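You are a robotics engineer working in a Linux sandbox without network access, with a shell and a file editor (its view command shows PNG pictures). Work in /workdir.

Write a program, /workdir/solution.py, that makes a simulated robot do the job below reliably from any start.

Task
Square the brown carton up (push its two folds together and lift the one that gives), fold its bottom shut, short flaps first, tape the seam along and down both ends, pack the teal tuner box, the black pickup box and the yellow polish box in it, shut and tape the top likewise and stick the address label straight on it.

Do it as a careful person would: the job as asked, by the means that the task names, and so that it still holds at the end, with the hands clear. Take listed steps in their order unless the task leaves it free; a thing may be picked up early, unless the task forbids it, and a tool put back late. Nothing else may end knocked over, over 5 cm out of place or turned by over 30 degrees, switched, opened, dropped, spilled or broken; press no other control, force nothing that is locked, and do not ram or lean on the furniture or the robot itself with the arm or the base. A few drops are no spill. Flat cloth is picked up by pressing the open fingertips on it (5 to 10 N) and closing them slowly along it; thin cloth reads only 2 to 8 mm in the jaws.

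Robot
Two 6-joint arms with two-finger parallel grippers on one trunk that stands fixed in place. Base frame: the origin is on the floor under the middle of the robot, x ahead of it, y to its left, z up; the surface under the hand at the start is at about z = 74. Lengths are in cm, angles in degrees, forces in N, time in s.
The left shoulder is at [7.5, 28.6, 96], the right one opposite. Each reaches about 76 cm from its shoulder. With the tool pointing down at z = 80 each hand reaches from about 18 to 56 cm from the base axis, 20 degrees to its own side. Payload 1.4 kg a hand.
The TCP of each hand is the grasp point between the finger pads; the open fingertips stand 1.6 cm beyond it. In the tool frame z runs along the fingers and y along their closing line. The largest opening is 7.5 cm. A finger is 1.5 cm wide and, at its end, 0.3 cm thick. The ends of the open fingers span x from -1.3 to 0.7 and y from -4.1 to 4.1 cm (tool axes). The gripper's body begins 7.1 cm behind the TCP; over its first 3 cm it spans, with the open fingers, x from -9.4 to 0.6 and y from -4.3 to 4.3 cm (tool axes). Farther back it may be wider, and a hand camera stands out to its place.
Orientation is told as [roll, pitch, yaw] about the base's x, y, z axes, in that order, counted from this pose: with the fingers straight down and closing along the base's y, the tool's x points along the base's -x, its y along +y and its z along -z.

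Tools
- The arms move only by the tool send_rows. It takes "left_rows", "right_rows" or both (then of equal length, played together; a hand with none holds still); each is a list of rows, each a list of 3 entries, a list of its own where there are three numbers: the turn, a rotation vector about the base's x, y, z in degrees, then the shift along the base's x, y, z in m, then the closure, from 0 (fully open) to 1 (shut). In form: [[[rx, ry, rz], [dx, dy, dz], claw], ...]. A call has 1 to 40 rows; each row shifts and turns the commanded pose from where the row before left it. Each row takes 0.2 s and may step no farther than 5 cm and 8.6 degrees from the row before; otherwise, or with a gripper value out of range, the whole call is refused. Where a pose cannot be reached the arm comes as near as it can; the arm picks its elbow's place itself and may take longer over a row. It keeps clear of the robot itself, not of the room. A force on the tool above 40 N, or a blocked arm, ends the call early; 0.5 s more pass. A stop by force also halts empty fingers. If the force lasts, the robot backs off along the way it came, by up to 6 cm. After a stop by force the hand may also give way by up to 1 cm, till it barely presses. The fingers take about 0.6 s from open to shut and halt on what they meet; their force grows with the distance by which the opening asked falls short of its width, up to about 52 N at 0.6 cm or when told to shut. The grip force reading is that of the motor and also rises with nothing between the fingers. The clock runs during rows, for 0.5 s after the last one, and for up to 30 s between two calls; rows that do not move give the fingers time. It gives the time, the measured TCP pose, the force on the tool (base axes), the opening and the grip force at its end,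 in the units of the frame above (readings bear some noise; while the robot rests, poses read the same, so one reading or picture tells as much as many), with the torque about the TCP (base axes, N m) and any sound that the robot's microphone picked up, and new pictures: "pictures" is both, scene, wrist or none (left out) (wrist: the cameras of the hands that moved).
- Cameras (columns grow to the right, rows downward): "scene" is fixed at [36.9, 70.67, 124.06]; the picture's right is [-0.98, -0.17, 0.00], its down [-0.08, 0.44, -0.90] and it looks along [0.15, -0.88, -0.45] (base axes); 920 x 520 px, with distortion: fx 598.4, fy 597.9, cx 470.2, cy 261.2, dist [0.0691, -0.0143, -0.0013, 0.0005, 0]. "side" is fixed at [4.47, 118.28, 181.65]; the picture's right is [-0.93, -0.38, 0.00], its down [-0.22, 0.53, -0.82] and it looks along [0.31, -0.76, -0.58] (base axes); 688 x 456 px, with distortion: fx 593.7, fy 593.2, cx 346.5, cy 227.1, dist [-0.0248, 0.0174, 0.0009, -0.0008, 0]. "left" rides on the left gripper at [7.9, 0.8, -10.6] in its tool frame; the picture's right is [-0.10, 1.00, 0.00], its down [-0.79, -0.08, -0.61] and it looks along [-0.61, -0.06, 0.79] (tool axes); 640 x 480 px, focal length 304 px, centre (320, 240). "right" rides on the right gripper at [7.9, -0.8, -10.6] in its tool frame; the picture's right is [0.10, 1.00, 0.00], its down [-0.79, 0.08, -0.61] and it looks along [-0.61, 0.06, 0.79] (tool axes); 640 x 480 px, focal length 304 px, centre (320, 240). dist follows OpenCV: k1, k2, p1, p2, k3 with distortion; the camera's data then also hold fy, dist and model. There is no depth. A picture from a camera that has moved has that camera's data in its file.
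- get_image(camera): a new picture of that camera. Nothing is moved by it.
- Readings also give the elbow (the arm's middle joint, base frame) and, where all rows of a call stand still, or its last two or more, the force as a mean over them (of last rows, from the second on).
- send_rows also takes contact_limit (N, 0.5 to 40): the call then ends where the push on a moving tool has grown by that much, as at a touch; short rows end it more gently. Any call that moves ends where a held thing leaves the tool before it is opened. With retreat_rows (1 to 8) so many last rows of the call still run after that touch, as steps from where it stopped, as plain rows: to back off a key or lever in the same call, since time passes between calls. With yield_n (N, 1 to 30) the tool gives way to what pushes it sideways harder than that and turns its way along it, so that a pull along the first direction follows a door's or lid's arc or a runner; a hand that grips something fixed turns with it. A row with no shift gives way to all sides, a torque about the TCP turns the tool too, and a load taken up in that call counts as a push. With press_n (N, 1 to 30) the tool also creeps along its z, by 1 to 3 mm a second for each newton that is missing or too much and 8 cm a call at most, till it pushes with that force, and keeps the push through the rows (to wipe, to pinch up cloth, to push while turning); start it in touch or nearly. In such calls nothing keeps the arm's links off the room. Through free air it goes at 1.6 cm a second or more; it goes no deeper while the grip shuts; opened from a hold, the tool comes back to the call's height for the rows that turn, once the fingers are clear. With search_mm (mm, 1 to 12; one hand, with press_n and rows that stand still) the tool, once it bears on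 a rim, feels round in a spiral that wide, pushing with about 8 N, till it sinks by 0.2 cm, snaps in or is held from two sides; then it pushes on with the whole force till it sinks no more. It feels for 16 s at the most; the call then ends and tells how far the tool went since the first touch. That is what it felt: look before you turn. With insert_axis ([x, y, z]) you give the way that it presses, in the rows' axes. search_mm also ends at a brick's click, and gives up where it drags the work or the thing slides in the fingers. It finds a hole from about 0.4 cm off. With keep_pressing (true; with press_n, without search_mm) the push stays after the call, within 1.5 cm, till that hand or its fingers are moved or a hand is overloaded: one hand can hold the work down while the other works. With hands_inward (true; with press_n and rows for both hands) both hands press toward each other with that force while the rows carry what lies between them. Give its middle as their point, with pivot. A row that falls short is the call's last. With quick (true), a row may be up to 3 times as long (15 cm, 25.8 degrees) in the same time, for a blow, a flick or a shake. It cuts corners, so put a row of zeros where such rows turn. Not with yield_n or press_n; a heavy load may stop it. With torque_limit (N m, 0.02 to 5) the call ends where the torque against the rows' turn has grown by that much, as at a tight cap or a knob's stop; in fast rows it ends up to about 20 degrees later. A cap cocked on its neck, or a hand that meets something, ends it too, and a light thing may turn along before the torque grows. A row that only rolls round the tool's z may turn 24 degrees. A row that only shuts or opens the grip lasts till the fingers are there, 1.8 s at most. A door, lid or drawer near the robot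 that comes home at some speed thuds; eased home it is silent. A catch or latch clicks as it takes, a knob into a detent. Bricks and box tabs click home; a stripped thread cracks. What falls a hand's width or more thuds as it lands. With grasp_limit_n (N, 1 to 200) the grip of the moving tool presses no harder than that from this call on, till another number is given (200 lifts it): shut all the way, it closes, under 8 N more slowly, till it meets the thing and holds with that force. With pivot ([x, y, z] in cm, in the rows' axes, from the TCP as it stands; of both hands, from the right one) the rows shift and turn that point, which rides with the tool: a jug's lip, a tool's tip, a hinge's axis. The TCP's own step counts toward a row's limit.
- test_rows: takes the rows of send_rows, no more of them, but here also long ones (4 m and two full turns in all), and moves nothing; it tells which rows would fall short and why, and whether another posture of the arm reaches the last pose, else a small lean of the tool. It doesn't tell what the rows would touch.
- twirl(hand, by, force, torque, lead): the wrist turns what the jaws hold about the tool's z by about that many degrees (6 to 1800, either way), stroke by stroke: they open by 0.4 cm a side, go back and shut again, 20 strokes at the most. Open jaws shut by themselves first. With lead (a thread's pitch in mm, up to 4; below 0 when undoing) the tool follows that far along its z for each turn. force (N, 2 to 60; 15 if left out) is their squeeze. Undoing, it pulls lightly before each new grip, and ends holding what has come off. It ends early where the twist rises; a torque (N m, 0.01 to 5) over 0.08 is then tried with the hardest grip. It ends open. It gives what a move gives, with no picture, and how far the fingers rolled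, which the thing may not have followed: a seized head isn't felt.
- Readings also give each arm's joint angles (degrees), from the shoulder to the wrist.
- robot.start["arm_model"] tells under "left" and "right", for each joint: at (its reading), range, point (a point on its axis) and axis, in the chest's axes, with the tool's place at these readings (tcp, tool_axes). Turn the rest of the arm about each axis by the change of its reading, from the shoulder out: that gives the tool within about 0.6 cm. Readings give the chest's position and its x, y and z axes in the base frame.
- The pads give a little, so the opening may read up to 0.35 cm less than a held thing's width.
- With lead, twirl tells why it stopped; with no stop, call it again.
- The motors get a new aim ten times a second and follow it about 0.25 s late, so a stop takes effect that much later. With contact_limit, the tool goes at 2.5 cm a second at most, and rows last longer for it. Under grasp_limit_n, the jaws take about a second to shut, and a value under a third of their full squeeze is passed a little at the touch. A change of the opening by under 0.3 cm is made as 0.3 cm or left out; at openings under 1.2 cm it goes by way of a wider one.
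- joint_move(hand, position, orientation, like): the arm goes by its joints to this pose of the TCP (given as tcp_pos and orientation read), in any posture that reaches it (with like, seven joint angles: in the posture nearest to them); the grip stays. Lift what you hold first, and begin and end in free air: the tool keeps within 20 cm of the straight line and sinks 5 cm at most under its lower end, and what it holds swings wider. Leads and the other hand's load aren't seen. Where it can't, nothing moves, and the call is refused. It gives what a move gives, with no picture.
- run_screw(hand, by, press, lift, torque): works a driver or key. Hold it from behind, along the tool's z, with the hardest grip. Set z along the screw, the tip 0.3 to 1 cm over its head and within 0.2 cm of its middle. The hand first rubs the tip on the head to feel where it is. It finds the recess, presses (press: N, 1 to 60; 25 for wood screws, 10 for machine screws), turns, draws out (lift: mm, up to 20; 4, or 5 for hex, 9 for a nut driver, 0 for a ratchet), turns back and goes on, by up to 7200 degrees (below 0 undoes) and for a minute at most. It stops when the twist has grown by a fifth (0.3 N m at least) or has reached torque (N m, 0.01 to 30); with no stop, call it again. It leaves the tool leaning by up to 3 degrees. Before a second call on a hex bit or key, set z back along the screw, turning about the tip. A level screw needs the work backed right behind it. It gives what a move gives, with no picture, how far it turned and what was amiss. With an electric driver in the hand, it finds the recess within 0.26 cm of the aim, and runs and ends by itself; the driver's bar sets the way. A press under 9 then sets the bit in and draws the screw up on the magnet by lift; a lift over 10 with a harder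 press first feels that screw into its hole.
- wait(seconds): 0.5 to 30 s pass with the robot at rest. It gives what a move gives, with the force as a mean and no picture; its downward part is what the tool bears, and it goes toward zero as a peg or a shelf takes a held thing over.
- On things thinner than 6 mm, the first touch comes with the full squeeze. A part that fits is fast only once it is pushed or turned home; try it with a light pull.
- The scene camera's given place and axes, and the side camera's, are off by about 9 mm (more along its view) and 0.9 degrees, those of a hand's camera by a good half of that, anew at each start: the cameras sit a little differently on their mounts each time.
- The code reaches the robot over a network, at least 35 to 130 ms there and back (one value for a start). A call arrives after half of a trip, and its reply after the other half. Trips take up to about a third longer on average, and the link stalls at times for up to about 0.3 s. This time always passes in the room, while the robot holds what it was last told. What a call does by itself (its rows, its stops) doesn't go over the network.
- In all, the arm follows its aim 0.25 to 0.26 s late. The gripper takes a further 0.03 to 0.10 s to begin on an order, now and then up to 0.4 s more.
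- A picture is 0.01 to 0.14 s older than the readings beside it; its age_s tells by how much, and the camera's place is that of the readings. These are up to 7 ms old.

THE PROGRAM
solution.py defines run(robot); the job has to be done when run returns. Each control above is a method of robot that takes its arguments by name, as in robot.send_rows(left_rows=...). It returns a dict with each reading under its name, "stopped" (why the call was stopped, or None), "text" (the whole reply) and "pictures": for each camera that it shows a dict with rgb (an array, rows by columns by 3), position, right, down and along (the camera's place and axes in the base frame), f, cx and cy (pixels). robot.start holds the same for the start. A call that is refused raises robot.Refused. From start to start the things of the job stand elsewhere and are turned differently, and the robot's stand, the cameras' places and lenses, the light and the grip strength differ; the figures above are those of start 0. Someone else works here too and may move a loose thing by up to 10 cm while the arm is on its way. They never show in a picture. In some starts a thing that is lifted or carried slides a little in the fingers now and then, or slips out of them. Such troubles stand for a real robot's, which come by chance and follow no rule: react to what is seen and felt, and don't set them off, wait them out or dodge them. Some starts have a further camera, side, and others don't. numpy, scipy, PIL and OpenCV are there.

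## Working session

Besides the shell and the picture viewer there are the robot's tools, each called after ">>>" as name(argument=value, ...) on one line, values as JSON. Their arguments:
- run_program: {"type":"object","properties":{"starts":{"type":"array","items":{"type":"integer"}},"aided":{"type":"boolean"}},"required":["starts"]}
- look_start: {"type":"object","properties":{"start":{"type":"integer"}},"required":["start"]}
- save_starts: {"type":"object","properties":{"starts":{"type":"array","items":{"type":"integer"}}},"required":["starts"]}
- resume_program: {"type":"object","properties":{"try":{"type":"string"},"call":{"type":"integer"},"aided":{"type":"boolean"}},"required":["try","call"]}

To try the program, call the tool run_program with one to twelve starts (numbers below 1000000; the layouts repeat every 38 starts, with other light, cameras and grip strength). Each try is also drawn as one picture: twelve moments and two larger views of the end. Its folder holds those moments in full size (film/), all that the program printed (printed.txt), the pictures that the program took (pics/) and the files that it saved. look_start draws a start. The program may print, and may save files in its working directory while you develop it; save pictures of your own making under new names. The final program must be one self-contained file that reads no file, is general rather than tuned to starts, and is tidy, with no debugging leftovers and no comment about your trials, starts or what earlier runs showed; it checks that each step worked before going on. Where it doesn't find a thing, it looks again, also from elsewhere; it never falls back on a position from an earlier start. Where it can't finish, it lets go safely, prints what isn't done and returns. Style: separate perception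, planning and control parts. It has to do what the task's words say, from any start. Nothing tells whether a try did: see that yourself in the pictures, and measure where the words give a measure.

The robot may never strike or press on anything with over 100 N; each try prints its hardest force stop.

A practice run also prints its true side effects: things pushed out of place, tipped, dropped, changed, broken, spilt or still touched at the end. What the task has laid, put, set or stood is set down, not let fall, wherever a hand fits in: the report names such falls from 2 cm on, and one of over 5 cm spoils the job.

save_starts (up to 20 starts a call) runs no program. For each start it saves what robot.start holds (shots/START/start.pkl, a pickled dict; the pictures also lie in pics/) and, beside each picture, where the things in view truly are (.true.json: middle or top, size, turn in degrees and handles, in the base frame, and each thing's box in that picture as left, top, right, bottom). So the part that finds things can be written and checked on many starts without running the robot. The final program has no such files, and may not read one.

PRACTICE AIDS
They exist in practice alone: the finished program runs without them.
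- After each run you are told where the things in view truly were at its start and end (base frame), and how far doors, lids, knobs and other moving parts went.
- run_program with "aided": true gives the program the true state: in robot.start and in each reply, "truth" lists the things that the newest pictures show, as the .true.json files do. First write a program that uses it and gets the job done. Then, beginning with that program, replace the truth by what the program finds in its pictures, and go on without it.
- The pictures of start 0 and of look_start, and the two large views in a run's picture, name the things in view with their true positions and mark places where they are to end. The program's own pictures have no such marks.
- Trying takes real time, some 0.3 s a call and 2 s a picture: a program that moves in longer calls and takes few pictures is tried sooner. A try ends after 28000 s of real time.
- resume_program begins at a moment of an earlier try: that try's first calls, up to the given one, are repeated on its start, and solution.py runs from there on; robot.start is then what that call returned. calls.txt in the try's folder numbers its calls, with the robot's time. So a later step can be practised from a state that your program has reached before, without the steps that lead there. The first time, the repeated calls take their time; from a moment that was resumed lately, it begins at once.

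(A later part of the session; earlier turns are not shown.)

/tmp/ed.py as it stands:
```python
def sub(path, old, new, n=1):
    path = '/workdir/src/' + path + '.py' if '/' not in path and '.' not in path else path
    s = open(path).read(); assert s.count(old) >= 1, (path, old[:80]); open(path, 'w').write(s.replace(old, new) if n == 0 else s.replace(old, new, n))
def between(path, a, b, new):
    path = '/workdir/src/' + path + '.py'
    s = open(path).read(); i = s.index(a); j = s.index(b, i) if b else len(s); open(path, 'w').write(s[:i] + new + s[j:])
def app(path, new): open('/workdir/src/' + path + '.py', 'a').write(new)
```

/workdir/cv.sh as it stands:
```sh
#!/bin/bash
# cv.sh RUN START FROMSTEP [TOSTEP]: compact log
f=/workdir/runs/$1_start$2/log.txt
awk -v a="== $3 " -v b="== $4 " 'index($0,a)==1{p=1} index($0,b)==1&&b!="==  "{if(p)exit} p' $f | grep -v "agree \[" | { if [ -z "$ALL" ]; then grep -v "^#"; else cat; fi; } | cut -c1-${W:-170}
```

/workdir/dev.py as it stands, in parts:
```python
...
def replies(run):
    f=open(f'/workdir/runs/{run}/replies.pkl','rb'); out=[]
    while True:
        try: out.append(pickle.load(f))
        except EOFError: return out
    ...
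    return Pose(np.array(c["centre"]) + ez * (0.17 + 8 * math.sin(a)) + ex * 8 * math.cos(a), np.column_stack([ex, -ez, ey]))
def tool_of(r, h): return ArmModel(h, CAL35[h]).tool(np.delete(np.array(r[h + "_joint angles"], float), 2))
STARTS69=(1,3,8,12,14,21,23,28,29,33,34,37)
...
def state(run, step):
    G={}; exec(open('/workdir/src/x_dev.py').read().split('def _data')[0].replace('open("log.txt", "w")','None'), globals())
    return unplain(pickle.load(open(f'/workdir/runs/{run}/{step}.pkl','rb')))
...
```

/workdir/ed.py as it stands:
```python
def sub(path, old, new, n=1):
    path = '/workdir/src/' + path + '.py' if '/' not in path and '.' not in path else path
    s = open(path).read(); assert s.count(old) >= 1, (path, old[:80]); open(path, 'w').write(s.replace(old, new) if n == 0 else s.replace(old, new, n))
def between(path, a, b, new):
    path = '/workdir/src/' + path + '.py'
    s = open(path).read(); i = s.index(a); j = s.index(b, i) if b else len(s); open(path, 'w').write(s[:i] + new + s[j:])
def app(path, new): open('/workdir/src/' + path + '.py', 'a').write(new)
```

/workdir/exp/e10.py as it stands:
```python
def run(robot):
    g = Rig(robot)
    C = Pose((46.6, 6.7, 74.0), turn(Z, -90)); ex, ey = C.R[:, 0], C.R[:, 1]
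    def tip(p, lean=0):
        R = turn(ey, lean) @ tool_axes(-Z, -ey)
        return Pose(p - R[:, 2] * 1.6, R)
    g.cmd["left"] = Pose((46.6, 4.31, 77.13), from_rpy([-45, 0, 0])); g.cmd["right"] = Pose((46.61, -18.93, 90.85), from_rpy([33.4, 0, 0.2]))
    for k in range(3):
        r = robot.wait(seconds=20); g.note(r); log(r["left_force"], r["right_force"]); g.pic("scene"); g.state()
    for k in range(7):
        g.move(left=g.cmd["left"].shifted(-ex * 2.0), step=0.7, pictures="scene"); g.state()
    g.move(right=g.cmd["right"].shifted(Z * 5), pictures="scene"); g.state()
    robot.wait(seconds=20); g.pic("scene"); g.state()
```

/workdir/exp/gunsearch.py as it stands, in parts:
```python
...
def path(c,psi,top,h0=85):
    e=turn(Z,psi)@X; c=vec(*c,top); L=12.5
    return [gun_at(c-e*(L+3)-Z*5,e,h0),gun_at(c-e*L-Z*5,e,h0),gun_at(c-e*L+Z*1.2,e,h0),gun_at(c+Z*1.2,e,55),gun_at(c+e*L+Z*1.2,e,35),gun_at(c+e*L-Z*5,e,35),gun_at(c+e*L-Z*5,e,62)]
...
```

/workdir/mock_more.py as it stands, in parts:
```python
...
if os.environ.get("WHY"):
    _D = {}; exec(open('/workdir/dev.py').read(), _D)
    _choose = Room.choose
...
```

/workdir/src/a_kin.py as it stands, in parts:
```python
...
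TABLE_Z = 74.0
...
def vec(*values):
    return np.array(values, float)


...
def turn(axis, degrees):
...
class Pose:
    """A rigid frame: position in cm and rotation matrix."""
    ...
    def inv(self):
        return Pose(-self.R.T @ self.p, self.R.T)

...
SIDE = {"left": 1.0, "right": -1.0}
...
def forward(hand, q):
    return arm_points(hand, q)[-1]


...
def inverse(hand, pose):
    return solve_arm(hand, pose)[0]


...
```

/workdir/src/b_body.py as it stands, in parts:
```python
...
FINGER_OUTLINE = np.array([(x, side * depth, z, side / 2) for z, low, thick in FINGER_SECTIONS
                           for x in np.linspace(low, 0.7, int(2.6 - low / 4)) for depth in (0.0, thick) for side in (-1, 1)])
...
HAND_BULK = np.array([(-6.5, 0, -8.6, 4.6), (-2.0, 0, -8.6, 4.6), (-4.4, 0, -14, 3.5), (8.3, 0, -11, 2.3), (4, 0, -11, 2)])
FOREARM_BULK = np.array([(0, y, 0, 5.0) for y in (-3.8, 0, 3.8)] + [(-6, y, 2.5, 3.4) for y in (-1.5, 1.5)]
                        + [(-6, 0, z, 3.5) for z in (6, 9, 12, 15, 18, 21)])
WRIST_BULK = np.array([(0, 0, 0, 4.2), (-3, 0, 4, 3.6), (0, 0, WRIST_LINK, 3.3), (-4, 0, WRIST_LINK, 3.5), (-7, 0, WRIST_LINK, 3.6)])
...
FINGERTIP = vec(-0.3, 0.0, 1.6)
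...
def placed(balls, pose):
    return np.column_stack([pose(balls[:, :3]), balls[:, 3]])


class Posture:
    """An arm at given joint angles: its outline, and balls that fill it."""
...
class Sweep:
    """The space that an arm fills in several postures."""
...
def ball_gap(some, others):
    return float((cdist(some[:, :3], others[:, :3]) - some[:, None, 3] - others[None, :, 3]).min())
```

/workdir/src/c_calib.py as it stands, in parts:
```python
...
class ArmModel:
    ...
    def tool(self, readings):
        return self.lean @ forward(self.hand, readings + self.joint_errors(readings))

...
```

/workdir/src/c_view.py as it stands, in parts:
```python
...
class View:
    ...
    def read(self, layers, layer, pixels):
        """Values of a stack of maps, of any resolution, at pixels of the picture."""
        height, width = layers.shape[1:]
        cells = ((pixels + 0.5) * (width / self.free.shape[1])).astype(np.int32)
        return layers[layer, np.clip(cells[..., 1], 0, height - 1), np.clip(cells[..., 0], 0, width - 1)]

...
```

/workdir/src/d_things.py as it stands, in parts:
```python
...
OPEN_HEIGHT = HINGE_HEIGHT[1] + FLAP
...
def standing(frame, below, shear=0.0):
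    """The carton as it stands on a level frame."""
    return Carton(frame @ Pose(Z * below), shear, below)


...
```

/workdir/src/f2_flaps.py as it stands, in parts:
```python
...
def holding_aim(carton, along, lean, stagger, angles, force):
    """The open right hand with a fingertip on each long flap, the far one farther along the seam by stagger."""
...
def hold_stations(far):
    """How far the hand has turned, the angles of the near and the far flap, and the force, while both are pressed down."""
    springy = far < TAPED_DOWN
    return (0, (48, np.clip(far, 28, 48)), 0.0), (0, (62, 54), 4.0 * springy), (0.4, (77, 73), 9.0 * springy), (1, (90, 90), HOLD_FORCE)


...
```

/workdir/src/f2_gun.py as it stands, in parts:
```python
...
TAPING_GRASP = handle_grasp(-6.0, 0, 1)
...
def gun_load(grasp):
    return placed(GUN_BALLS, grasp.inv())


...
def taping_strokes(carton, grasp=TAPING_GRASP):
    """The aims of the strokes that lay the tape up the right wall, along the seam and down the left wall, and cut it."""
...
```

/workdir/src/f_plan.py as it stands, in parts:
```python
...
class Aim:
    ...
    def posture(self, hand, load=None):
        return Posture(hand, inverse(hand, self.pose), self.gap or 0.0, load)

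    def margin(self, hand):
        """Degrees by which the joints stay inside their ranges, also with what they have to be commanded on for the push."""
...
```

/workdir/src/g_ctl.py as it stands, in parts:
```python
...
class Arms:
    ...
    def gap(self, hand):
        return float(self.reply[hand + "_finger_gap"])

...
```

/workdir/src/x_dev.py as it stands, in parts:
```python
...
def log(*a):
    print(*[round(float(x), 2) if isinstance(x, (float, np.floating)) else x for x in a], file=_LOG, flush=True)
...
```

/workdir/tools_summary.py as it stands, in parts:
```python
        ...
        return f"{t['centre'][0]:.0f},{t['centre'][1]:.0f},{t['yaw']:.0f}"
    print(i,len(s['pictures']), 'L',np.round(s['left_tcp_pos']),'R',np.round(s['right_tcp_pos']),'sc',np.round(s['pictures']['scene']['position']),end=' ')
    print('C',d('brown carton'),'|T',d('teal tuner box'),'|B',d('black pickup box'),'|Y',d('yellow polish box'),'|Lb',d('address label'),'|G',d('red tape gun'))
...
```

```bash
cd /workdir && sed -n '/^GUN_WIDTH/,/^LABEL/p' src/d_things.py | head -24; cat > /tmp/w.py <<'EOF'
exec(open('/workdir/dev.py').read())
names=['fing']*len(FINGER_OUTLINE)+[f'hand{i}' for i in range(len(HAND_BULK))]+[f'fore{i}' for i in range(len(FOREARM_BULK))]+[f'wrist{i}' for i in range(len(WRIST_BULK))]+[f'upper{i}' for i in range(9)]
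G=gun_load(TAPING_GRASP)
for run in ['097_start97','097_start110','097_start104','097_start93','097_start105','097_start112']:
    M=state(run,'tape')['arms']['models']; k=0
    for n,r,T in replies(run):
        if not (2<r['left_finger_gap']<2.3 and r['left_tcp_pos'][2]>100): continue
        q={h:np.delete(np.array(r[h+'_joint angles'],float),2) for h in SIDE}
        out=[]
        for Q in (q,{h:inverse(h,M[h].tool(q[h])) for h in SIDE}):
            P={h:Posture(h,Q[h],r[h+'_finger_gap']) for h in SIDE}
            D=cdist(P['left'].bulk[:,:3],P['right'].bulk[:,:3])-P['left'].bulk[:,None,3]-P['right'].bulk[None,:,3]
            i,j=np.unravel_index(D.argmin(),D.shape)
            out+=[round(D.min(),1),names[j],'gun',round(ball_gap(placed(G,P['left'].tool),P['right'].bulk),1),'|']
        if min(out[0],out[5])<4 and k<7: k+=1; print(run,n,'MEET' if 'would meet' in r['text'] else '    ',*out, np.round(P['left'].tool.p,1), 'nominal-true', np.round(forward('left',q['left']).p-P['left'].tool.p,1))
EOF
python3 /tmp/w.py
```

```text
GUN_WIDTH = 5.8
GUN_WEIGHT = 3.0
GUN_MIDDLE = vec(0.5, -1.0, 0.0)
HANDLE_Y = -1.7
GUN_BALLS = np.array([(*(ROLL + turn(Z, a) @ X * 3.3 + Z * z), 2.1) for a in range(0, 360, 45) for z in (-1, 1)]
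                     + [(x, HANDLE_Y, 0, 1.7) for x in (-14, -11.5, -9, -6.5, -4)]
                     + [(x, y, z, 1.3) for x, y in ((14.15, -5.05), (12.7, -2.8), (10.5, -4)) for z in (-1.6, 1.6)])
GUN_BLOCKS = [Drum(Pose(ROLL - Z * 0.2), (10.8, 10.8, 5.4)), Block(Pose((11.8, -3.6, -0.2)), (7.2, 5.4, 5.4)),
              Block(Pose((2, -2.5, -2.4)), (12, 5, 1)), Block(Pose((-8.7, HANDLE_Y, 0)), (13, 2.1, 3.0))]

BOXES = {"teal tuner box": vec(11.0, 5.5, 4.0), "black pickup box": vec(11.5, 5.0, 3.5), "yellow polish box": vec(8.5, 4.0, 3.5)}
LABEL_SIZE = vec(11.4, 7.6, 0.02)
097_start97 173      3.4 fore7 gun 2.2 | 3.1 fore2 gun 2.2 | [ 24.1 -10.  113.1] nominal-true [-0.5  0.1  1. ]
097_start97 176      4.4 fore7 gun 2.8 | 3.8 fore2 gun 2.7 | [ 24.1  -9.4 112.1] nominal-true [-0.5  0.1  1. ]
097_start97 177 MEET 2.4 fore6 gun 2.2 | 2.9 fore6 gun 2.6 | [ 24.   -9.3 115.6] nominal-true [-0.4  0.2  1. ]
097_start97 178 MEET 2.4 fore6 gun 2.2 | 2.9 fore6 gun 2.6 | [ 24.   -9.3 115.6] nominal-true [-0.4  0.2  1. ]
097_start97 179 MEET 2.4 fore6 gun 2.2 | 2.9 fore6 gun 2.6 | [ 24.   -9.3 115.6] nominal-true [-0.4  0.2  1. ]
097_start97 180      2.5 fore6 gun 2.6 | 3.0 fore7 gun 2.5 | [ 24.   -9.3 115.6] nominal-true [-0.4  0.2  1. ]
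097_start110 173      3.0 fore2 gun 1.7 | 2.9 fore2 gun 2.0 | [ 24.4 -11.3 113.2] nominal-true [0.3 0.2 1. ]
097_start110 175 MEET 2.9 fore2 gun 1.8 | 2.9 fore2 gun 2.0 | [ 24.4 -11.3 113.3] nominal-true [0.3 0.2 1. ]
097_start110 177      2.9 fore2 gun 1.7 | 2.9 fore2 gun 2.0 | [ 24.4 -11.3 113.2] nominal-true [0.3 0.2 1. ]
097_start110 178      3.7 fore2 gun 2.7 | 3.4 fore2 gun 3.5 | [ 22.5  -9.2 116. ] nominal-true [0.3 0.2 1. ]
097_start110 228      2.4 fore7 gun 1.3 | 3.2 fore7 gun 1.6 | [ 27.  -12.1 113.1] nominal-true [0.2 0.2 1. ]
097_start110 230      1.7 fore7 gun 1.0 | 2.4 fore7 gun 1.2 | [ 27.  -12.6 113.8] nominal-true [0.2 0.2 1. ]
097_start110 231      1.5 fore7 gun 1.0 | 2.3 fore7 gun 1.2 | [ 26.9 -12.7 114. ] nominal-true [0.2 0.2 1. ]
097_start104 149 MEET 3.7 fore2 gun 1.4 | 3.7 fore6 gun 3.5 | [ 24.5 -10.8 115.4] nominal-true [-1.2  0.7  2.6]
097_start104 150      3.7 fore2 gun 1.4 | 3.7 fore6 gun 3.5 | [ 24.5 -10.8 115.4] nominal-true [-1.2  0.7  2.6]
097_start104 169 MEET 2.7 fore6 gun 1.4 | 2.4 fore7 gun 2.3 | [ 25.8 -11.6 115.6] nominal-true [-1.2  0.7  2.6]
097_start104 170      2.7 fore6 gun 1.6 | 2.4 fore7 gun 2.3 | [ 25.9 -11.5 115.5] nominal-true [-1.2  0.7  2.6]
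097_start104 189 MEET 3.7 fore2 gun 1.5 | 3.4 fore7 gun 3.1 | [ 24.9 -11.1 115.1] nominal-true [-1.2  0.7  2.6]
097_start104 190      3.7 fore2 gun 1.5 | 3.4 fore7 gun 3.1 | [ 24.9 -11.1 115.1] nominal-true [-1.2  0.7  2.6]
097_start104 209 MEET 3.4 fore6 gun 1.3 | 2.9 fore6 gun 2.9 | [ 25.3 -11.1 115.8] nominal-true [-1.2  0.7  2.6]
097_start93 192 MEET 3.4 fore2 gun 1.9 | 4.0 fore7 gun 3.3 | [ 27.2  -7.7 113.1] nominal-true [-0.4  0.8  0.9]
097_start93 193      3.4 fore2 gun 1.9 | 4.0 fore7 gun 3.3 | [ 27.2  -7.7 113.1] nominal-true [-0.4  0.8  0.9]
097_start93 213 MEET 3.3 fore2 gun 1.8 | 4.0 fore7 gun 3.3 | [ 27.1  -7.8 113.1] nominal-true [-0.4  0.8  0.9]
097_start93 214      3.3 fore2 gun 1.9 | 4.1 fore7 gun 3.2 | [ 27.2  -7.8 112.9] nominal-true [-0.4  0.8  0.9]
097_start93 235      3.6 fore2 gun 1.9 | 3.7 fore7 gun 2.9 | [ 27.7  -7.9 113.1] nominal-true [-0.4  0.8  0.9]
097_start93 237 MEET 3.6 fore2 gun 1.9 | 3.7 fore7 gun 2.9 | [ 27.7  -7.9 113.1] nominal-true [-0.4  0.8  0.9]
097_start93 239      3.6 fore2 gun 1.9 | 3.7 fore7 gun 2.9 | [ 27.7  -7.9 113.1] nominal-true [-0.4  0.8  0.9]
097_start105 151      3.8 fore8 gun 0.9 | 3.4 fore2 gun 2.7 | [ 26.8 -10.8 113. ] nominal-true [ 1.7 -0.7 -0.8]
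097_start105 153      3.1 fore8 gun 1.0 | 3.3 fore2 gun 2.6 | [ 26.9 -10.9 113.7] nominal-true [ 1.7 -0.7 -0.9]
097_start105 154      2.6 fore8 gun 1.1 | 3.2 fore7 gun 2.6 | [ 26.9 -10.9 114.4] nominal-true [ 1.7 -0.7 -0.9]
097_start105 161      1.5 fore9 gun 1.5 | 2.5 fore8 gun 2.9 | [ 31.6  -7.5 115.5] nominal-true [ 1.7 -0.6 -1. ]
097_start105 162      2.1 fore10 gun 1.5 | 2.9 fore8 gun 3.0 | [ 31.6  -7.6 114.4] nominal-true [ 1.7 -0.7 -1. ]
097_start105 163      0.8 wrist0 gun 1.2 | 2.3 fore9 gun 2.5 | [ 34.4  -6.2 114.5] nominal-true [ 1.7 -0.7 -1. ]
097_start105 324      2.1 fore10 gun 1.2 | 3.4 fore9 gun 2.9 | [ 32.4  -6.8 106.9] nominal-true [ 1.6 -0.8 -1. ]
097_start112 161      3.3 fore7 gun 2.6 | 3.8 fore7 gun 2.2 | [ 26.6 -11.5 113.1] nominal-true [-0.2  0.2  1.2]
097_start112 163      2.8 fore7 gun 2.6 | 3.2 fore7 gun 2.2 | [ 26.6 -11.7 113.9] nominal-true [-0.2  0.2  1.2]
097_start112 169      3.9 fore8 gun 3.1 | 4.4 fore8 gun 2.7 | [ 29.3  -9.5 111.6] nominal-true [-0.2  0.1  1.1]
097_start112 170      2.2 fore8 gun 2.7 | 1.9 fore8 gun 2.3 | [ 31.4  -8.3 115.5] nominal-true [-0.2  0.2  1.1]
097_start112 171      2.3 fore8 gun 2.8 | 2.1 fore8 gun 2.3 | [ 31.2  -8.4 115.1] nominal-true [-0.2  0.2  1.1]
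097_start112 172      2.6 fore8 gun 2.8 | 2.7 fore9 gun 2.4 | [ 31.4  -8.4 113.4] nominal-true [-0.2  0.2  1.1]
097_start112 173      1.9 fore9 gun 2.3 | 2.0 fore10 gun 1.9 | [ 34.2  -7.2 113.5] nominal-true [-0.1  0.1  1.1]
```

```bash
cd /workdir && cat > /tmp/w.py <<'EOF'
exec(open('/workdir/dev.py').read())
old=FOREARM_BULK.copy()
FOREARM_BULK=np.vstack([old]+[(1-t)*vec(0,y,0,5)+t*vec(-6,0,21,3.5) for y in (-3.8,3.8) for t in (0.15,0.3,0.45,0.6,0.75)])
G=gun_load(TAPING_GRASP); ev=[]; non=[]
for run in sorted(os.path.basename(p) for p in glob.glob('/workdir/runs/09[567]_*'))+['089_start29','090_start66']:
    if not os.path.exists(f'/workdir/runs/{run}/replies.pkl'): continue
    best=(9,); last=-9
    for n,r,T in replies(run):
        if not (2<r['left_finger_gap']<2.3 and r['left_tcp_pos'][2]>100): continue
        P={h:Posture(h,np.delete(np.array(r[h+'_joint angles'],float),2),r[h+'_finger_gap']) for h in SIDE}
        f=P['right'].bulk[len(FINGER_OUTLINE)+len(HAND_BULK):][:len(FOREARM_BULK)]
        g=round(ball_gap(P['left'].bulk,f),1), round(ball_gap(placed(G,P['left'].tool),f),1)
        if 'would meet' in r['text']:
            if last<n-3: ev.append(g)
            last=n
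        elif last<n-3: best=min(best,(*g,run[4:],n))
    non.append(best)
print('events',ev); print('least without',sorted(non)[:22])
EOF
python3 /tmp/w.py
```

```text
events [(-0.0, 0.3), (-0.7, -0.5), (-0.3, 0.3), (-0.3, -0.4), (0.0, 0.9), (-0.7, -0.0), (-1.3, -0.6), (0.6, -0.8), (-2.2, -1.4), (-2.1, -1.4), (-1.4, -1.6), (-2.9, -2.2), (-0.2, 0.5), (-0.3, 0.4), (-0.6, 0.3), (-1.4, -0.8), (-0.4, -0.8), (0.0, 0.6)]
least without [(-2.9, -2.2, 'start110', 231), (-1.7, -0.9, 'start104', 337), (-1.5, -0.8, 'start112', 163), (-1.2, -1.2, 'start97', 173), (-1.1, -0.3, 'start76', 157), (-1.0, -0.3, 'start88', 155), (-0.9, -0.5, 'start111', 153), (-0.9, 0.0, 'start61', 229), (-0.8, -1.2, 'start78', 191), (-0.7, -1.2, 'start105', 154), (-0.6, 0.1, 'start93', 277), (-0.4, 0.3, 'start29', 146), (-0.3, 0.6, 'start74', 167), (-0.1, 0.5, 'start69', 213), (-0.1, 0.6, 'start63', 246), (-0.1, 0.8, 'start70', 197), (0.0, 1.0, 'start68', 160), (0.1, 0.8, 'start62', 160), (0.2, 1.0, 'start54', 159), (0.3, 0.7, 'start72', 339), (0.3, 1.2, 'start60', 159), (0.4, 0.9, 'start58', 194)]
```

```bash
cd /workdir && cat > /tmp/p.py <<'EOF'
from ed import *
between('b_body', 'FOREARM_BULK = ', 'WRIST_BULK', '''FOREARM_BULK = np.array([(-6, y, 2.5, 3.4) for y in (-1.5, 1.5)] + [(0, 0, 0, 5.0)] + [(-6, 0, z, 3.5) for z in (6, 9, 12, 15, 18, 21)]
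                        + [(1 - t) * vec(0, y, 0, 5.0) + t * vec(-6, 0, 21, 3.5) for y in (-3.8, 3.8) for t in np.arange(5) * 0.18])
''')
EOF
python3 /tmp/p.py; cat > /tmp/w.py <<'EOF'
exec(open('/workdir/dev.py').read())
import sys
G=gun_load(TAPING_GRASP)
def holds(carton, tilt):
    global GUN_TILT
    GUN_TILT=tilt
    S=taping_strokes(carton); aims=S['near'][2:]+S['up']+S['over']+S['on']
    early=Sweep([a.posture('left',G) for a in aims]); lm=min(a.margin('left') for s in S.values() for a in s)
    res=[]
    for along,lean,stag in itertools.product((1,3,5,7,8.5),(34,42,48,55),(3,3.8,4.6)):
        st=hold_stations(48); A=[holding_aim(carton,along,lean,stag*sh,an,f) for sh,an,f in st]
        m=min(a.margin('right') for a in A)
        if m<3: continue
        res.append((round(ball_gap(A[-1].posture('right').bulk,early.bulk),1),along,lean,stag,round(m)))
    old=[r for r in res if r[1]<8 and r[2]<50 and r[3]<4]
    return round(lm), max(old,default=None), max(res,default=None), [r[0] for r in res if r[1:4]==(5,42,3)]
for x,y,h in [(43.5,-1,38),(43.5,-1,34),(43.5,-4,36),(43.5,2,41),(46,-1,38),(41,2,38),(41,-1,38),(41,5,39),(40.5,-1,46),(39.5,2,46),(40.5,-6,46),(40,8,46)][int(sys.argv[1])::2]:
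    c=standing(Pose((x-1,y-0.7,TABLE_Z),turn(Z,h-2)),OPEN_HEIGHT)
    for tilt in (7,11): print((x,y,h),tilt,*holds(c,tilt))
EOF
OMP_NUM_THREADS=1 python3 /tmp/w.py 0 > /tmp/o1 & OMP_NUM_THREADS=1 python3 /tmp/w.py 1 > /tmp/o2; wait; cat /tmp/o1 /tmp/o2
```

```text
(43.5, -1, 38) 7 31 (1.4, 3, 48, 3.8, 46) (1.8, 5, 55, 3.8, 41) [-0.6]
(43.5, -1, 38) 11 26 (1.9, 5, 48, 3.8, 37) (3.1, 5, 55, 3, 46) [0.7]
(43.5, -4, 36) 7 25 (1.0, 3, 48, 3.8, 47) (1.7, 3, 55, 4.6, 37) [-0.9]
(43.5, -4, 36) 11 25 (1.8, 3, 48, 3.8, 47) (2.8, 5, 55, 3, 45) [0.4]
(46, -1, 38) 7 19 (1.0, 3, 48, 3.8, 35) (1.7, 3, 55, 4.6, 36) [-1.1]
(46, -1, 38) 11 19 (1.8, 3, 48, 3.8, 35) (2.7, 5, 55, 3, 45) [0.2]
(41, -1, 38) 7 31 (1.8, 3, 48, 3.8, 48) (2.2, 5, 55, 3.8, 42) [-0.0]
(41, -1, 38) 11 26 (2.5, 5, 48, 3, 52) (3.5, 5, 55, 4.6, 39) [1.3]
(40.5, -1, 46) 7 34 (-0.1, 1, 48, 3.8, 44) (0.7, 3, 55, 3.8, 38) [-2.2]
(40.5, -1, 46) 11 24 (1.2, 3, 48, 3, 48) (1.8, 3, 55, 4.6, 36) [-0.9]
(40.5, -6, 46) 7 35 (-1.2, 1, 48, 3, 45) (-0.2, 1, 55, 3.8, 35) [-3.5]
(40.5, -6, 46) 11 25 (-0.0, 1, 48, 3.8, 40) (0.5, 1, 55, 4.6, 34) [-1.9]
(43.5, -1, 34) 7 21 (1.9, 5, 48, 3, 49) (3.0, 5, 55, 3.8, 44) [0.6]
(43.5, -1, 34) 11 21 (3.2, 5, 48, 3, 49) (3.6, 7, 55, 3.8, 43) [2.0]
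(43.5, 2, 41) 7 30 (1.5, 3, 48, 3.8, 38) (1.8, 5, 55, 3.8, 39) [-0.6]
(43.5, 2, 41) 11 25 (2.0, 5, 48, 3, 37) (3.1, 5, 55, 3, 46) [0.7]
(41, 2, 38) 7 27 (2.1, 5, 48, 3, 50) (3.3, 5, 55, 3.8, 44) [0.9]
(41, 2, 38) 11 21 (3.4, 5, 48, 3.8, 42) (3.9, 7, 55, 3.8, 44) [2.2]
(41, 5, 39) 7 23 (2.7, 5, 48, 3.8, 35) (3.5, 5, 55, 4.6, 39) [1.4]
(41, 5, 39) 11 17 (3.7, 5, 48, 3.8, 35) (4.3, 7, 55, 3.8, 37) [2.8]
(39.5, 2, 46) 7 31 (0.8, 3, 48, 3.8, 46) (1.6, 3, 55, 4.6, 37) [-1.2]
(39.5, 2, 46) 11 25 (1.8, 3, 48, 3.8, 46) (2.6, 5, 55, 3, 44) [0.1]
(40, 8, 46) 7 21 (1.8, 3, 48, 3.8, 33) (2.8, 5, 55, 3.8, 35) [0.3]
(40, 8, 46) 11 16 (2.9, 5, 48, 3, 32) (3.5, 5, 55, 3.8, 35) [1.5]
```

```bash
cd /workdir && grep -H "   bench" runs/0[89]*/log.txt | sed 's/runs.//; s/.log.txt:   bench//; s/cpu.*//' | awk '{k=$2" "$3" "$4" "$5; a[k]=a[k]" "substr($1,2,2)"_"substr($1,10); n[k]++} END{for(k in a) print k, n[k], (n[k]<16? a[k]:"")}'; cat > /tmp/w.py <<'EOF'
exec(open('/workdir/dev.py').read())
import re, collections
C=collections.Counter()
for run in sorted(os.path.basename(p) for p in glob.glob('/workdir/runs/09[567]_*')):
    L=open(f'/workdir/runs/{run}/log.txt').read().split('\n'); R={n:r for n,r,T in replies(run)}; n=0
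    for l in L:
        m=re.match(r'#(\d+) .* r \[',l)
        if m: n=int(m[1])
        if l.startswith('== '): step=l.split()[1]
        if 'after hold_down' in l:
            M=state(run,step)['arms']['models']['right']; P=M.tool(np.delete(np.array(R[n]['right_joint angles'],float),2))
            C[(step,int(round(math.degrees(math.acos(-P.R[2,2]))/3)*3), round(R[n]['right_finger_gap']*2)/2)]+=1
print(sorted(C.items()))
EOF
python3 /tmp/w.py; ALL=1 W=180 ./cv.sh 097 93 pack | grep -v "note\|TRUE" | head -70
```

```text
[41. 5.] 39  2  90_66 96_71
[39.5 2. ] 46 1  97_97
[40.5 -1. ] 46 2  97_104 97_110
[43.5 -1. ] 38 42 
[41. -1.] 38  3  89_34 90_72 96_72
[43.5 2. ] 41 2  95_55 97_93
[43.5 -4. ] 36 1  89_8
[41. 2.] 38  3  89_21 90_59 96_59
[(('tape', 39, 4.5), 16), (('tape', 39, 5.0), 13), (('tape', 45, 4.0), 1), (('tape', 45, 4.5), 1), (('tape', 48, 4.0), 2), (('tape', 48, 5.0), 1), (('tape2', 39, 4.0), 2), (('tape2', 39, 4.5), 15), (('tape2', 39, 5.0), 7)]
== pack from call 327 cpu 91 MB 286
#328 t658 l [ 31.1  32.2 103. ] F2 g0.0 w 89.9 
#329 t666 r [ 42.3 -25.8  80.7] F0 g7.18 w 89.9 
#331 t670 r [ 42.3 -26.9  80.8] F3 g7.18 w 89.9 
#333 t672 r [ 42.5 -26.8  75.8] F2 g7.18 w 89.9 
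#334 t673 r [ 42.7 -26.8  75.5] F3 g7.18 w 89.9 
#335 t674 r [ 42.8 -26.8  75.6] F2 g7.18 w 89.9 
#336 t676 r [ 42.7 -26.8  75.7] F3 g5.47 w 89.9 
#337 t678 r [ 42.5 -26.9  82.7] F1 g3.99 w 89.9 stopped in row 5 (right hand): the held thing left the tool; the commanded pose is now the measured one stopped in row 5 (right hand
#338 t678 r [ 42.6 -26.8  82.7] F2 g2.01 w 89.9 
#339 t680 r [ 42.6 -26.8  82.7] F1 g3.99 w 89.9 
#340 t681 r [ 42.3 -28.9  90.3] F2 g3.99 w 89.9 
#341 t684 r [ 36.5 -24.5  85.9] F3 g3.99 w 89.9 
#342 t685 r [ 36.4 -24.7  86.3] F1 g3.99 w 89.9 
#344 t687 l [38.4 11.9 98.4] F4 g0.0 w 89.9 
#345 t688 l [37.6 11.6 98.2] F5 g0.0 w 89.9 
#347 t690 r [35.1 -4.7 98.7] F1 g3.99 w 89.9 
   SEEN [43.9  2.  79.3] 42.0 shear 0 [0 0 0 3] agree 0.2 views 2 cpu 0.43
#349 t693 l [ 30.3  32.3 102.7] F3 g0.0 w 89.9 
#350 t700 r [ 42.5 -27.2  80.8] F4 g7.18 w 89.9 
#352 t702 r [ 42.5 -27.2  75.9] F1 g7.18 w 89.9 
#353 t702 r [ 42.3 -27.   75.7] F4 g7.18 w 89.9 
#354 t704 r [ 42.4 -27.   75.6] F2 g5.47 w 89.9 
#355 t706 r [ 42.1 -27.   82.4] F5 g5.47 w 89.9 
#356 t710 r [44.5  4.6 95.8] F7 g5.47 w 89.9 
#357 t711 r [44.5  4.6 95.8] F5 g5.47 w 89.9 
#358 t712 r [45.1  5.  95.9] F6 g5.47 w 89.9 
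#359 t713 r [45.3  5.1 96. ] F7 g5.47 w 89.9 
#360 t714 r [47.1  6.7 88.4] F2 g5.47 w 89.9 
#361 t715 r [47.   6.6 88. ] F4 g5.47 w 89.9 
#362 t717 r [46.   7.8 82.5] F1 g5.47 w 89.9 
#363 t718 r [45.8  7.8 82.2] F5 g5.47 w 89.9 
#364 t719 r [45.4  8.  78.8] F1 g5.47 w 89.9 
#365 t720 r [45.4  7.9 77.1] F6 g5.47 w 89.9 
#366 t722 r [45.4  8.  76.9] F5 g6.88 w 89.9 
#367 t726 r [45.5  5.6 96.3] F1 g6.57 w 89.9 
   in carton teal tuner box [ 4.4  3.3 -2.6] 0
#368 t731 r [ 34.  -27.1  80.3] F0 g6.57 w 89.9 
#370 t733 r [ 34.  -27.   75.3] F2 g6.57 w 89.9 
#371 t734 r [ 33.8 -27.   75.1] F2 g6.57 w 89.9 
#372 t736 r [ 33.9 -26.9  75. ] F1 g4.98 w 89.9 
#373 t737 r [ 33.7 -26.7  82. ] F3 g4.98 w 89.9 
#374 t741 r [45.7  1.7 95. ] F2 g4.98 w 89.9 
#375 t742 r [45.7  1.7 94.9] F5 g4.98 w 89.9 
#376 t743 r [45.7  1.7 94.8] F3 g4.98 w 89.9 
#377 t746 r [ 33.9 -26.8  81.9] F3 g4.98 w 89.9 
#378 t748 r [ 33.9 -27.1  75.1] F3 g4.98 w 89.9 
#379 t750 r [ 34.  -27.1  75.1] F2 g6.69 w 89.9 
#380 t751 r [ 34.  -27.   80.3] F1 g6.69 w 89.9 
#381 t755 r [ 29.7 -27.9  87.4] F3 g6.69 w 89.9 
#383 t757 l [37.4 11.5 98.1] F3 g0.0 w 89.9 
#385 t760 r [38.1 -7.2 98.8] F4 g6.69 w 89.9 
   SEEN [43.9  2.  79.3] 41.8 shear 0 [0 0 0 3] agree 0.23 views 2 cpu 0.41
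#387 t762 l [ 30.5  31.6 102.7] F2 g0.0 w 89.9 
#388 t768 r [ 34.  -27.1  80.3] F3 g6.69 w 89.9 
#390 t769 r [ 34.  -27.3  75.3] F2 g6.69 w 89.9 
#391 t770 r [ 33.9 -27.   75.1] F2 g6.69 w 89.9 
#392 t772 r [ 33.8 -27.   75.1] F1 g4.98 w 89.9 
#393 t774 r [ 33.8 -26.9  82.1] F3 g4.98 w 89.9 
#394 t778 r [45.4  1.9 94.8] F5 g4.98 w 89.9 
#395 t779 r [45.7  2.1 95.2] F3 g4.98 w 89.9 
#396 t780 r [46.7  2.4 95.6] F2 g4.98 w 89.9 
#397 t781 r [48.4  3.7 87.7] F10 g4.98 w 89.9 
#398 t782 r [48.2  3.6 87.7] F3 g4.98 w 89.9 
#399 t783 r [47.8  3.6 87.6] F5 g4.98 w 89.9 
#400 t785 r [48.4  0.9 82.5] F8 g4.98 w 89.9 
#401 t786 r [47.7  3.4 87.9] F2 g4.98 w 89.9 
#402 t789 r [46.2  2.1 95.9] F1 g4.98 w 89.9 
#403 t792 r [ 33.8 -27.2  82.3] F3 g4.98 w 89.9 
#404 t794 r [ 33.7 -27.2  75.3] F12 g4.98 w 89.9 
```

```bash
cd /workdir && ALL=1 W=170 ./cv.sh 097 93 pack | grep -v "TRUE" | awk '/^#404/{p=1} p' | sed 's/ w 89.9//; s/ w 90.0//' | head -100; cat > /tmp/w.py <<'EOF'
exec(open('/workdir/dev.py').read())
S=state('097_start93','pack'); off=S['offset']; K=S['eyes']['carton'].pose; M=S['arms']['models']['right']
for n,r,T in replies('097_start93'):
    if 372<=n<=404 or 356<=n<=360:
        P=M.tool(np.delete(np.array(r['right_joint angles'],float),2))
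        print(n,np.round(K.inv()(P(FINGERTIP)),1),np.round(r['right_joint angles']).astype(int).tolist(),r['right_force'])
EOF
python3 /tmp/w.py | sed -n '3,9p;18,30p'
```

```text
#404 t794 r [ 33.7 -27.2  75.3] F12 g4.98 
#405 t796 r [ 33.9 -27.2  75.1] F2 g6.69 
#406 t797 r [ 33.7 -27.1  80.1] F2 g6.69 
#407 t801 r [ 29.7 -28.   87.5] F3 g6.69 
   note black pickup box [ 33.6 -28. ] 89 err [ 0.  -0.2] 1.5
#409 t804 l [37.8 11.  98.5] F4 g0.0 
#411 t806 r [38.  -7.  98.5] F5 g6.69 
   SEEN [43.8  2.1 79.3] 42.5 shear 0 [0 0 0 0] agree 0.2 views 2 cpu 0.49
#413 t809 l [ 30.6  31.8 102.6] F3 g0.0 
#414 t814 r [ 33.9 -27.3  80.1] F3 g6.69 
   note black pickup box [ 33.7 -28. ] 88 err [ 0.2 -0.2] 1.2
   note black pickup box [ 33.6 -28. ] 89 err [ 0.  -0.2] 1.5
#416 t816 r [ 33.7 -27.3  75.1] F2 g6.69 
#417 t817 r [ 33.7 -27.1  75. ] F3 g6.69 
#418 t819 r [ 33.7 -27.1  75. ] F1 g4.98 
#419 t820 r [ 33.5 -27.3  82. ] F4 g4.98 
#420 t825 r [45.5  1.6 94.8] F3 g4.98 
#421 t826 r [45.8  1.8 94.9] F4 g4.98 
#422 t826 r [45.8  1.8 94.7] F3 g4.98 
#423 t830 r [ 33.5 -27.3  82.2] F2 g4.98 
#424 t832 r [ 33.7 -27.2  75.2] F6 g4.98 
#425 t834 r [ 33.7 -27.2  75.2] F2 g6.69 
#426 t835 r [ 33.5 -27.2  80.1] F2 g6.69 
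#427 t840 r [ 29.3 -30.   87.2] F3 g6.69 
   note black pickup box [ 33.6 -28.1] 89 err [ 0.1 -0.2] 0.8
#429 t842 l [37.9 11.4 98.2] F4 g0.0 
#431 t844 r [38.5 -8.9 97.8] F5 g6.69 
   SEEN [43.8  2.  79.3] 41.6 shear 0 [0 0 0 0] agree 0.19 views 2 cpu 0.45
#433 t847 l [ 30.2  32.1 102.6] F3 g0.0 
#434 t853 r [ 34.  -27.3  80. ] F3 g6.69 
   note black pickup box [ 33.8 -28.2] 89 err [ 0.2 -0.2] 0.8
   note black pickup box [ 33.6 -28.1] 89 err [ 0.1 -0.2] 0.8
#436 t855 r [ 33.8 -27.4  75. ] F2 g6.69 
#437 t855 r [ 33.8 -27.3  74.9] F2 g6.69 
#438 t856 r [ 33.8 -27.4  75. ] F3 g6.69 
#439 t857 r [ 33.6 -27.3  75. ] F2 g6.69 
#440 t859 r [ 33.7 -27.2  75.1] F2 g4.98 
#441 t861 r [ 33.4 -27.   82.1] F4 g4.98 
#442 t864 r [45.9  2.  95.7] F2 g4.98 
#443 t865 r [46.2  2.2 95.4] F1 g4.98 
#444 t866 r [45.8  1.7 94.5] F4 g4.98 
#445 t867 r [46.1  1.9 94.5] F2 g4.98 
#446 t868 r [45.7  1.5 93.4] F2 g4.98 
#447 t869 r [47.3  3.  85.6] F10 g4.98 
#448 t870 r [47.2  2.9 85.5] F8 g4.98 
#449 t872 r [46.   1.9 92.6] F3 g4.98  right hand out of reach, approached as far as the arm can: row 7 (row 7: joint 4 at its end (1 is at the shoulder); short by
!  MISHAP the right arm was stopped ['pack:2997', 'pack:2763', 'recover:2842', 'back_out:2825', 'move:2009', 'play:1983']
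#451 t874 r [45.7  1.6 94.5] F7 g4.98 
#452 t878 r [ 33.3 -27.2  81.5] F1 g4.98 
#453 t880 r [ 33.4 -27.1  75.7] F6 g4.98 stopped in row 7 (right hand): the force on the tool passed its limit at 40 N (the readings are from after the stop); the 
#454 t881 l [ 29.6  32.1 102.4] F4 g0.0 
#455 t882 l [ 28.8  32.1 106.3] F3 g0.0 
#456 t883 r [ 33.5 -27.   75.7] F5 g4.98 
#457 t885 r [ 33.3 -28.7  83.4] F4 g4.98 
#458 t888 r [ 30.6 -32.1 102.4] F3 g4.98 
#459 t890 l [ 30.3  32.  102.4] F1 g0.0 
#460 t891 l [ 30.9  31.9 102.6] F4 g0.0 
#461 t893 l [37.8 11.6 98.2] F5 g0.0 
#463 t895 r [38.  -7.7 98.5] F3 g4.98 
   SEEN [43.9  2.  79.3] 41.8 shear 0 [0 0 0 0] agree 0.15 views 2 cpu 0.59
#465 t898 l [ 30.8  32.1 102.6] F2 g0.0 
#466 t904 r [ 33.8 -27.3  80. ] F1 g6.69  heard: thud
#468 t907 r [ 25.  -29.5  91.5] F2 g6.69 
#470 t911 r [ 31.4 -19.8  91.6] F3 g6.69 
   note black pickup box [ 79.7 -33.6] 59 err [ 43.6 -16.3] 6.3
!  MISHAP the hand has no room to take the black pickup box ['pack:2997', 'pack:2756']
#473 t918 r [ 33.7 -27.5  81.9] F2 g0.0 
#474 t920 r [ 33.7 -27.3  74.9] F3 g0.0 
#475 t922 r [ 33.8 -27.3  74.8] F1 g6.76 
#476 t923 r [ 33.6 -27.5  79.9] F2 g6.76 
#477 t924 l [ 30.6  32.1 102.6] F3 g0.0 
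#478 t925 l [ 29.9  32.1 106.5] F4 g0.0 
#479 t926 r [ 33.4 -27.5  80. ] F3 g6.76 
#480 t928 r [ 33.3 -29.1  87.6] F2 g6.76 
#481 t932 r [ 30.6 -32.3 102.4] F4 g6.76 
#482 t932 r [ 30.8 -31.9 102.6] F3 g6.76 
#483 t934 l [ 30.8  32.  102.8] F3 g0.0 
#484 t936 l [37.7 11.6 98.3] F4 g0.0 
#486 t938 r [38.2 -6.7 98.5] F4 g6.76 
   SEEN [43.8  2.1 79.3] 42.1 shear 0 [0 0 0 0] agree 0.21 views 2 cpu 0.42
#488 t941 l [ 30.5  32.2 102.8] F1 g0.0 
!  MISHAP the hand has no room to take the black pickup box ['pack:2997', 'pack:2756']
#490 t944 l [ 30.2  32.4 103. ] F1 g0.0 
#491 t945 l [ 29.7  32.3 106.8] F3 g0.0 
#492 t946 r [38.3 -6.3 98.3] F2 g6.76 
#493 t947 r [ 38.1  -7.5 102.4] F7 g6.76 
#494 t949 r [ 31.  -32.  103.1] F2 g6.76 
#495 t950 l [ 30.9  32.1 102.9] F3 g0.0 
!! TROUBLE the hand has no room to take the black pickup box ['do:2927', 'pack:2997', 'pack:2756']
358 [ 2.9  1.3 16.6] [41, 46, 0, 46, 64, 91, -1] [4.1, 4.7, -0.6]
359 [ 3.1  1.3 16.7] [41, 46, 0, 45, 64, 91, -1] [-3.6, -2.8, -4.8]
360 [5.4 1.2 9.1] [41, 50, 0, 54, 49, 91, -1] [0.2, -1.1, -1.1]
372 [-26.9 -14.7  -4.2] [2, 25, 0, 129, 29, 70, -86] [-0.4, 0.6, -1.1]
373 [-27.  -14.4   2.7] [2, 14, 0, 124, 45, 70, -86] [-0.1, -0.4, -3.2]
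374 [ 1.  -1.5 15.7] [38, 60, 0, 18, 86, 90, -4] [-1.7, -1.1, 0.2]
375 [ 1.1 -1.6 15.7] [38, 60, 0, 17, 87, 90, -4] [2.2, 2.8, -2.8]
387 [-10.6  -3.   19.6] [27, 27, 0, 68, 76, 75, 10] [-2.9, -1.1, -1.1]
388 [-27.1 -14.9   1. ] [2, 16, 0, 126, 40, 70, -86] [2.8, 1.4, -0.4]
390 [-27.1 -15.   -4. ] [2, 25, 0, 129, 30, 70, -86] [0.6, 0.5, 1.8]
391 [-27.1 -14.8  -4.2] [2, 25, 0, 129, 29, 70, -86] [-1.1, -0.4, 1.3]
392 [-27.1 -14.8  -4.2] [2, 25, 0, 129, 29, 70, -86] [-0.1, 0.8, 0.7]
393 [-27.  -14.7   2.8] [2, 14, 0, 124, 46, 70, -86] [-0.7, -0.2, -3.3]
394 [ 1.  -1.2 15.5] [38, 60, 0, 18, 87, 90, -4] [3.1, 2.6, -3.0]
395 [ 1.3 -1.2 15.9] [38, 60, 0, 18, 86, 90, -4] [2.5, 1.5, -1.7]
396 [ 2.2 -1.7 16.3] [38, 61, 0, 16, 85, 90, -4] [-1.2, -1.0, -0.3]
397 [ 4.4 -1.9  8.4] [38, 61, 0, 33, 68, 90, -4] [-7.4, -5.5, -3.2]
398 [ 4.2 -1.8  8.4] [38, 61, 0, 34, 68, 90, -4] [-2.2, -1.4, -2.1]
399 [ 3.9 -1.6  8.3] [38, 60, 0, 35, 68, 90, -4] [3.6, 2.8, -1.6]
400 [ 2.5 -4.   3.3] [43, 58, 0, 53, 54, 111, -9] [-1.3, -0.3, 8.1]
```

```bash
cd /workdir && ALL=1 W=130 ./cv.sh 097 110 tape | awk '/^#228/{p=1} p' | head -26; sed -n '/^JOINT_LOW/,/^def arm_base/p;/^def inverse/,/^def joint_torques/p' src/a_kin.py | head -48; grep -n "FOREARM_BEND =" src/a_kin.py
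```

```text
#228 t438 l [ 28.1 -13.2 113.6] F6 g2.2 w 89.9 
   slip [-0.2  0.   0. ] 2.1 roller [-0.2  0.  -0.7]
#230 t439 l [ 28.1 -13.7 114.3] F7 g2.2 w 89.9 
#231 t440 l [ 28.  -13.8 114.5] F3 g2.2 w 89.9 
#232 t440 l [ 28.  -13.8 114.5] F3 g2.2 w 89.9  left hand out of reach, approached as far as the arm can: row 1 (row 1: the arm wo
!  MISHAP the left arm was stopped ['tape:2980', 'tape:2708', 'move:2009', 'play:1983']
   TRUE [40.6 -1.1 87.1] 46.0 up 180 wall 89.9 B [90, 90, 90, 90] T [1, 0, 0, 1]
#234 t441 l [ 28.  -13.8 114.5] F3 g2.2 w 89.9 
#235 t442 l [ 25.9 -11.5 117.4] F5 g2.2 w 89.9 
#236 t444 r [42.8  2.5 93.8] F4 g4.86 w 89.9 
#237 t446 r [ 43.2  -1.3 100.3] F3 g4.86 w 89.8 
#238 t449 r [ 30.8 -32.1 102.7] F2 g4.86 w 89.8 
#239 t450 r [ 30.7 -31.9 102.4] F3 g4.86 w 89.8 
#240 t456 l [29.9 20.7 81.9] F2 g2.2 w 90.3 
#241 t456 l [29.9 20.6 80.9] F3 g2.2 w 90.3 
#242 t457 l [29.9 20.8 80.5] F3 g2.2 w 90.3 
#243 t458 l [30.2 20.8 80.5] F4 g2.2 w 90.3 
#244 t460 l [29.9 20.9 74.6] F3 g2.2 w 90.3 
#245 t461 l [30.3 21.1 74.6] F2 g5.98 w 90.3 
#246 t463 l [30.5 21.1 80.4] F3 g5.98 w 90.3 
   note tape gun [32.5 26.5] 53 err [0.2 0.1] 0.0
   note tape gun [32.2 26.5] 53 err [-0.1  0. ] 0.0
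#248 t467 l [ 30.7  32.  103.6] F3 g5.98 w 90.3 
#249 t468 l [ 30.9  32.  102.5] F3 g5.98 w 90.3 
#250 t470 l [ 34.6  11.3 104.6] F3 g5.98 w 90.3 
#252 t473 r [ 35.  -13.8 104.4] F3 g4.86 w 90.3 
JOINT_LOW = vec(-148, -88, 2, -88, 2, -118)
JOINT_HIGH = vec(173, 118, 175, 88, 178, 118)
SHOULDER_OUT, SHOULDER_Z, UPPER_ARM, FOREARM, FOREARM_BEND, WRIST_LINK = 2.0, 96.0, 26.4, 25.22, 13.76, 7.4
WRIST_IN_TOOL = vec(-4.4, 0.0, -16.65)
SIDE = {"left": 1.0, "right": -1.0}


def arm_base(hand):
def inverse(hand, pose):
    return solve_arm(hand, pose)[0]


def joint_margin(hand, pose):
    """Degrees by which a pose stays inside the joint ranges (5 for each cm of reach left); negative beyond them."""
    q, reach = solve_arm(hand, pose)
    return float(min((q - JOINT_LOW).min(), (JOINT_HIGH - q).min(), 5 * reach))
```

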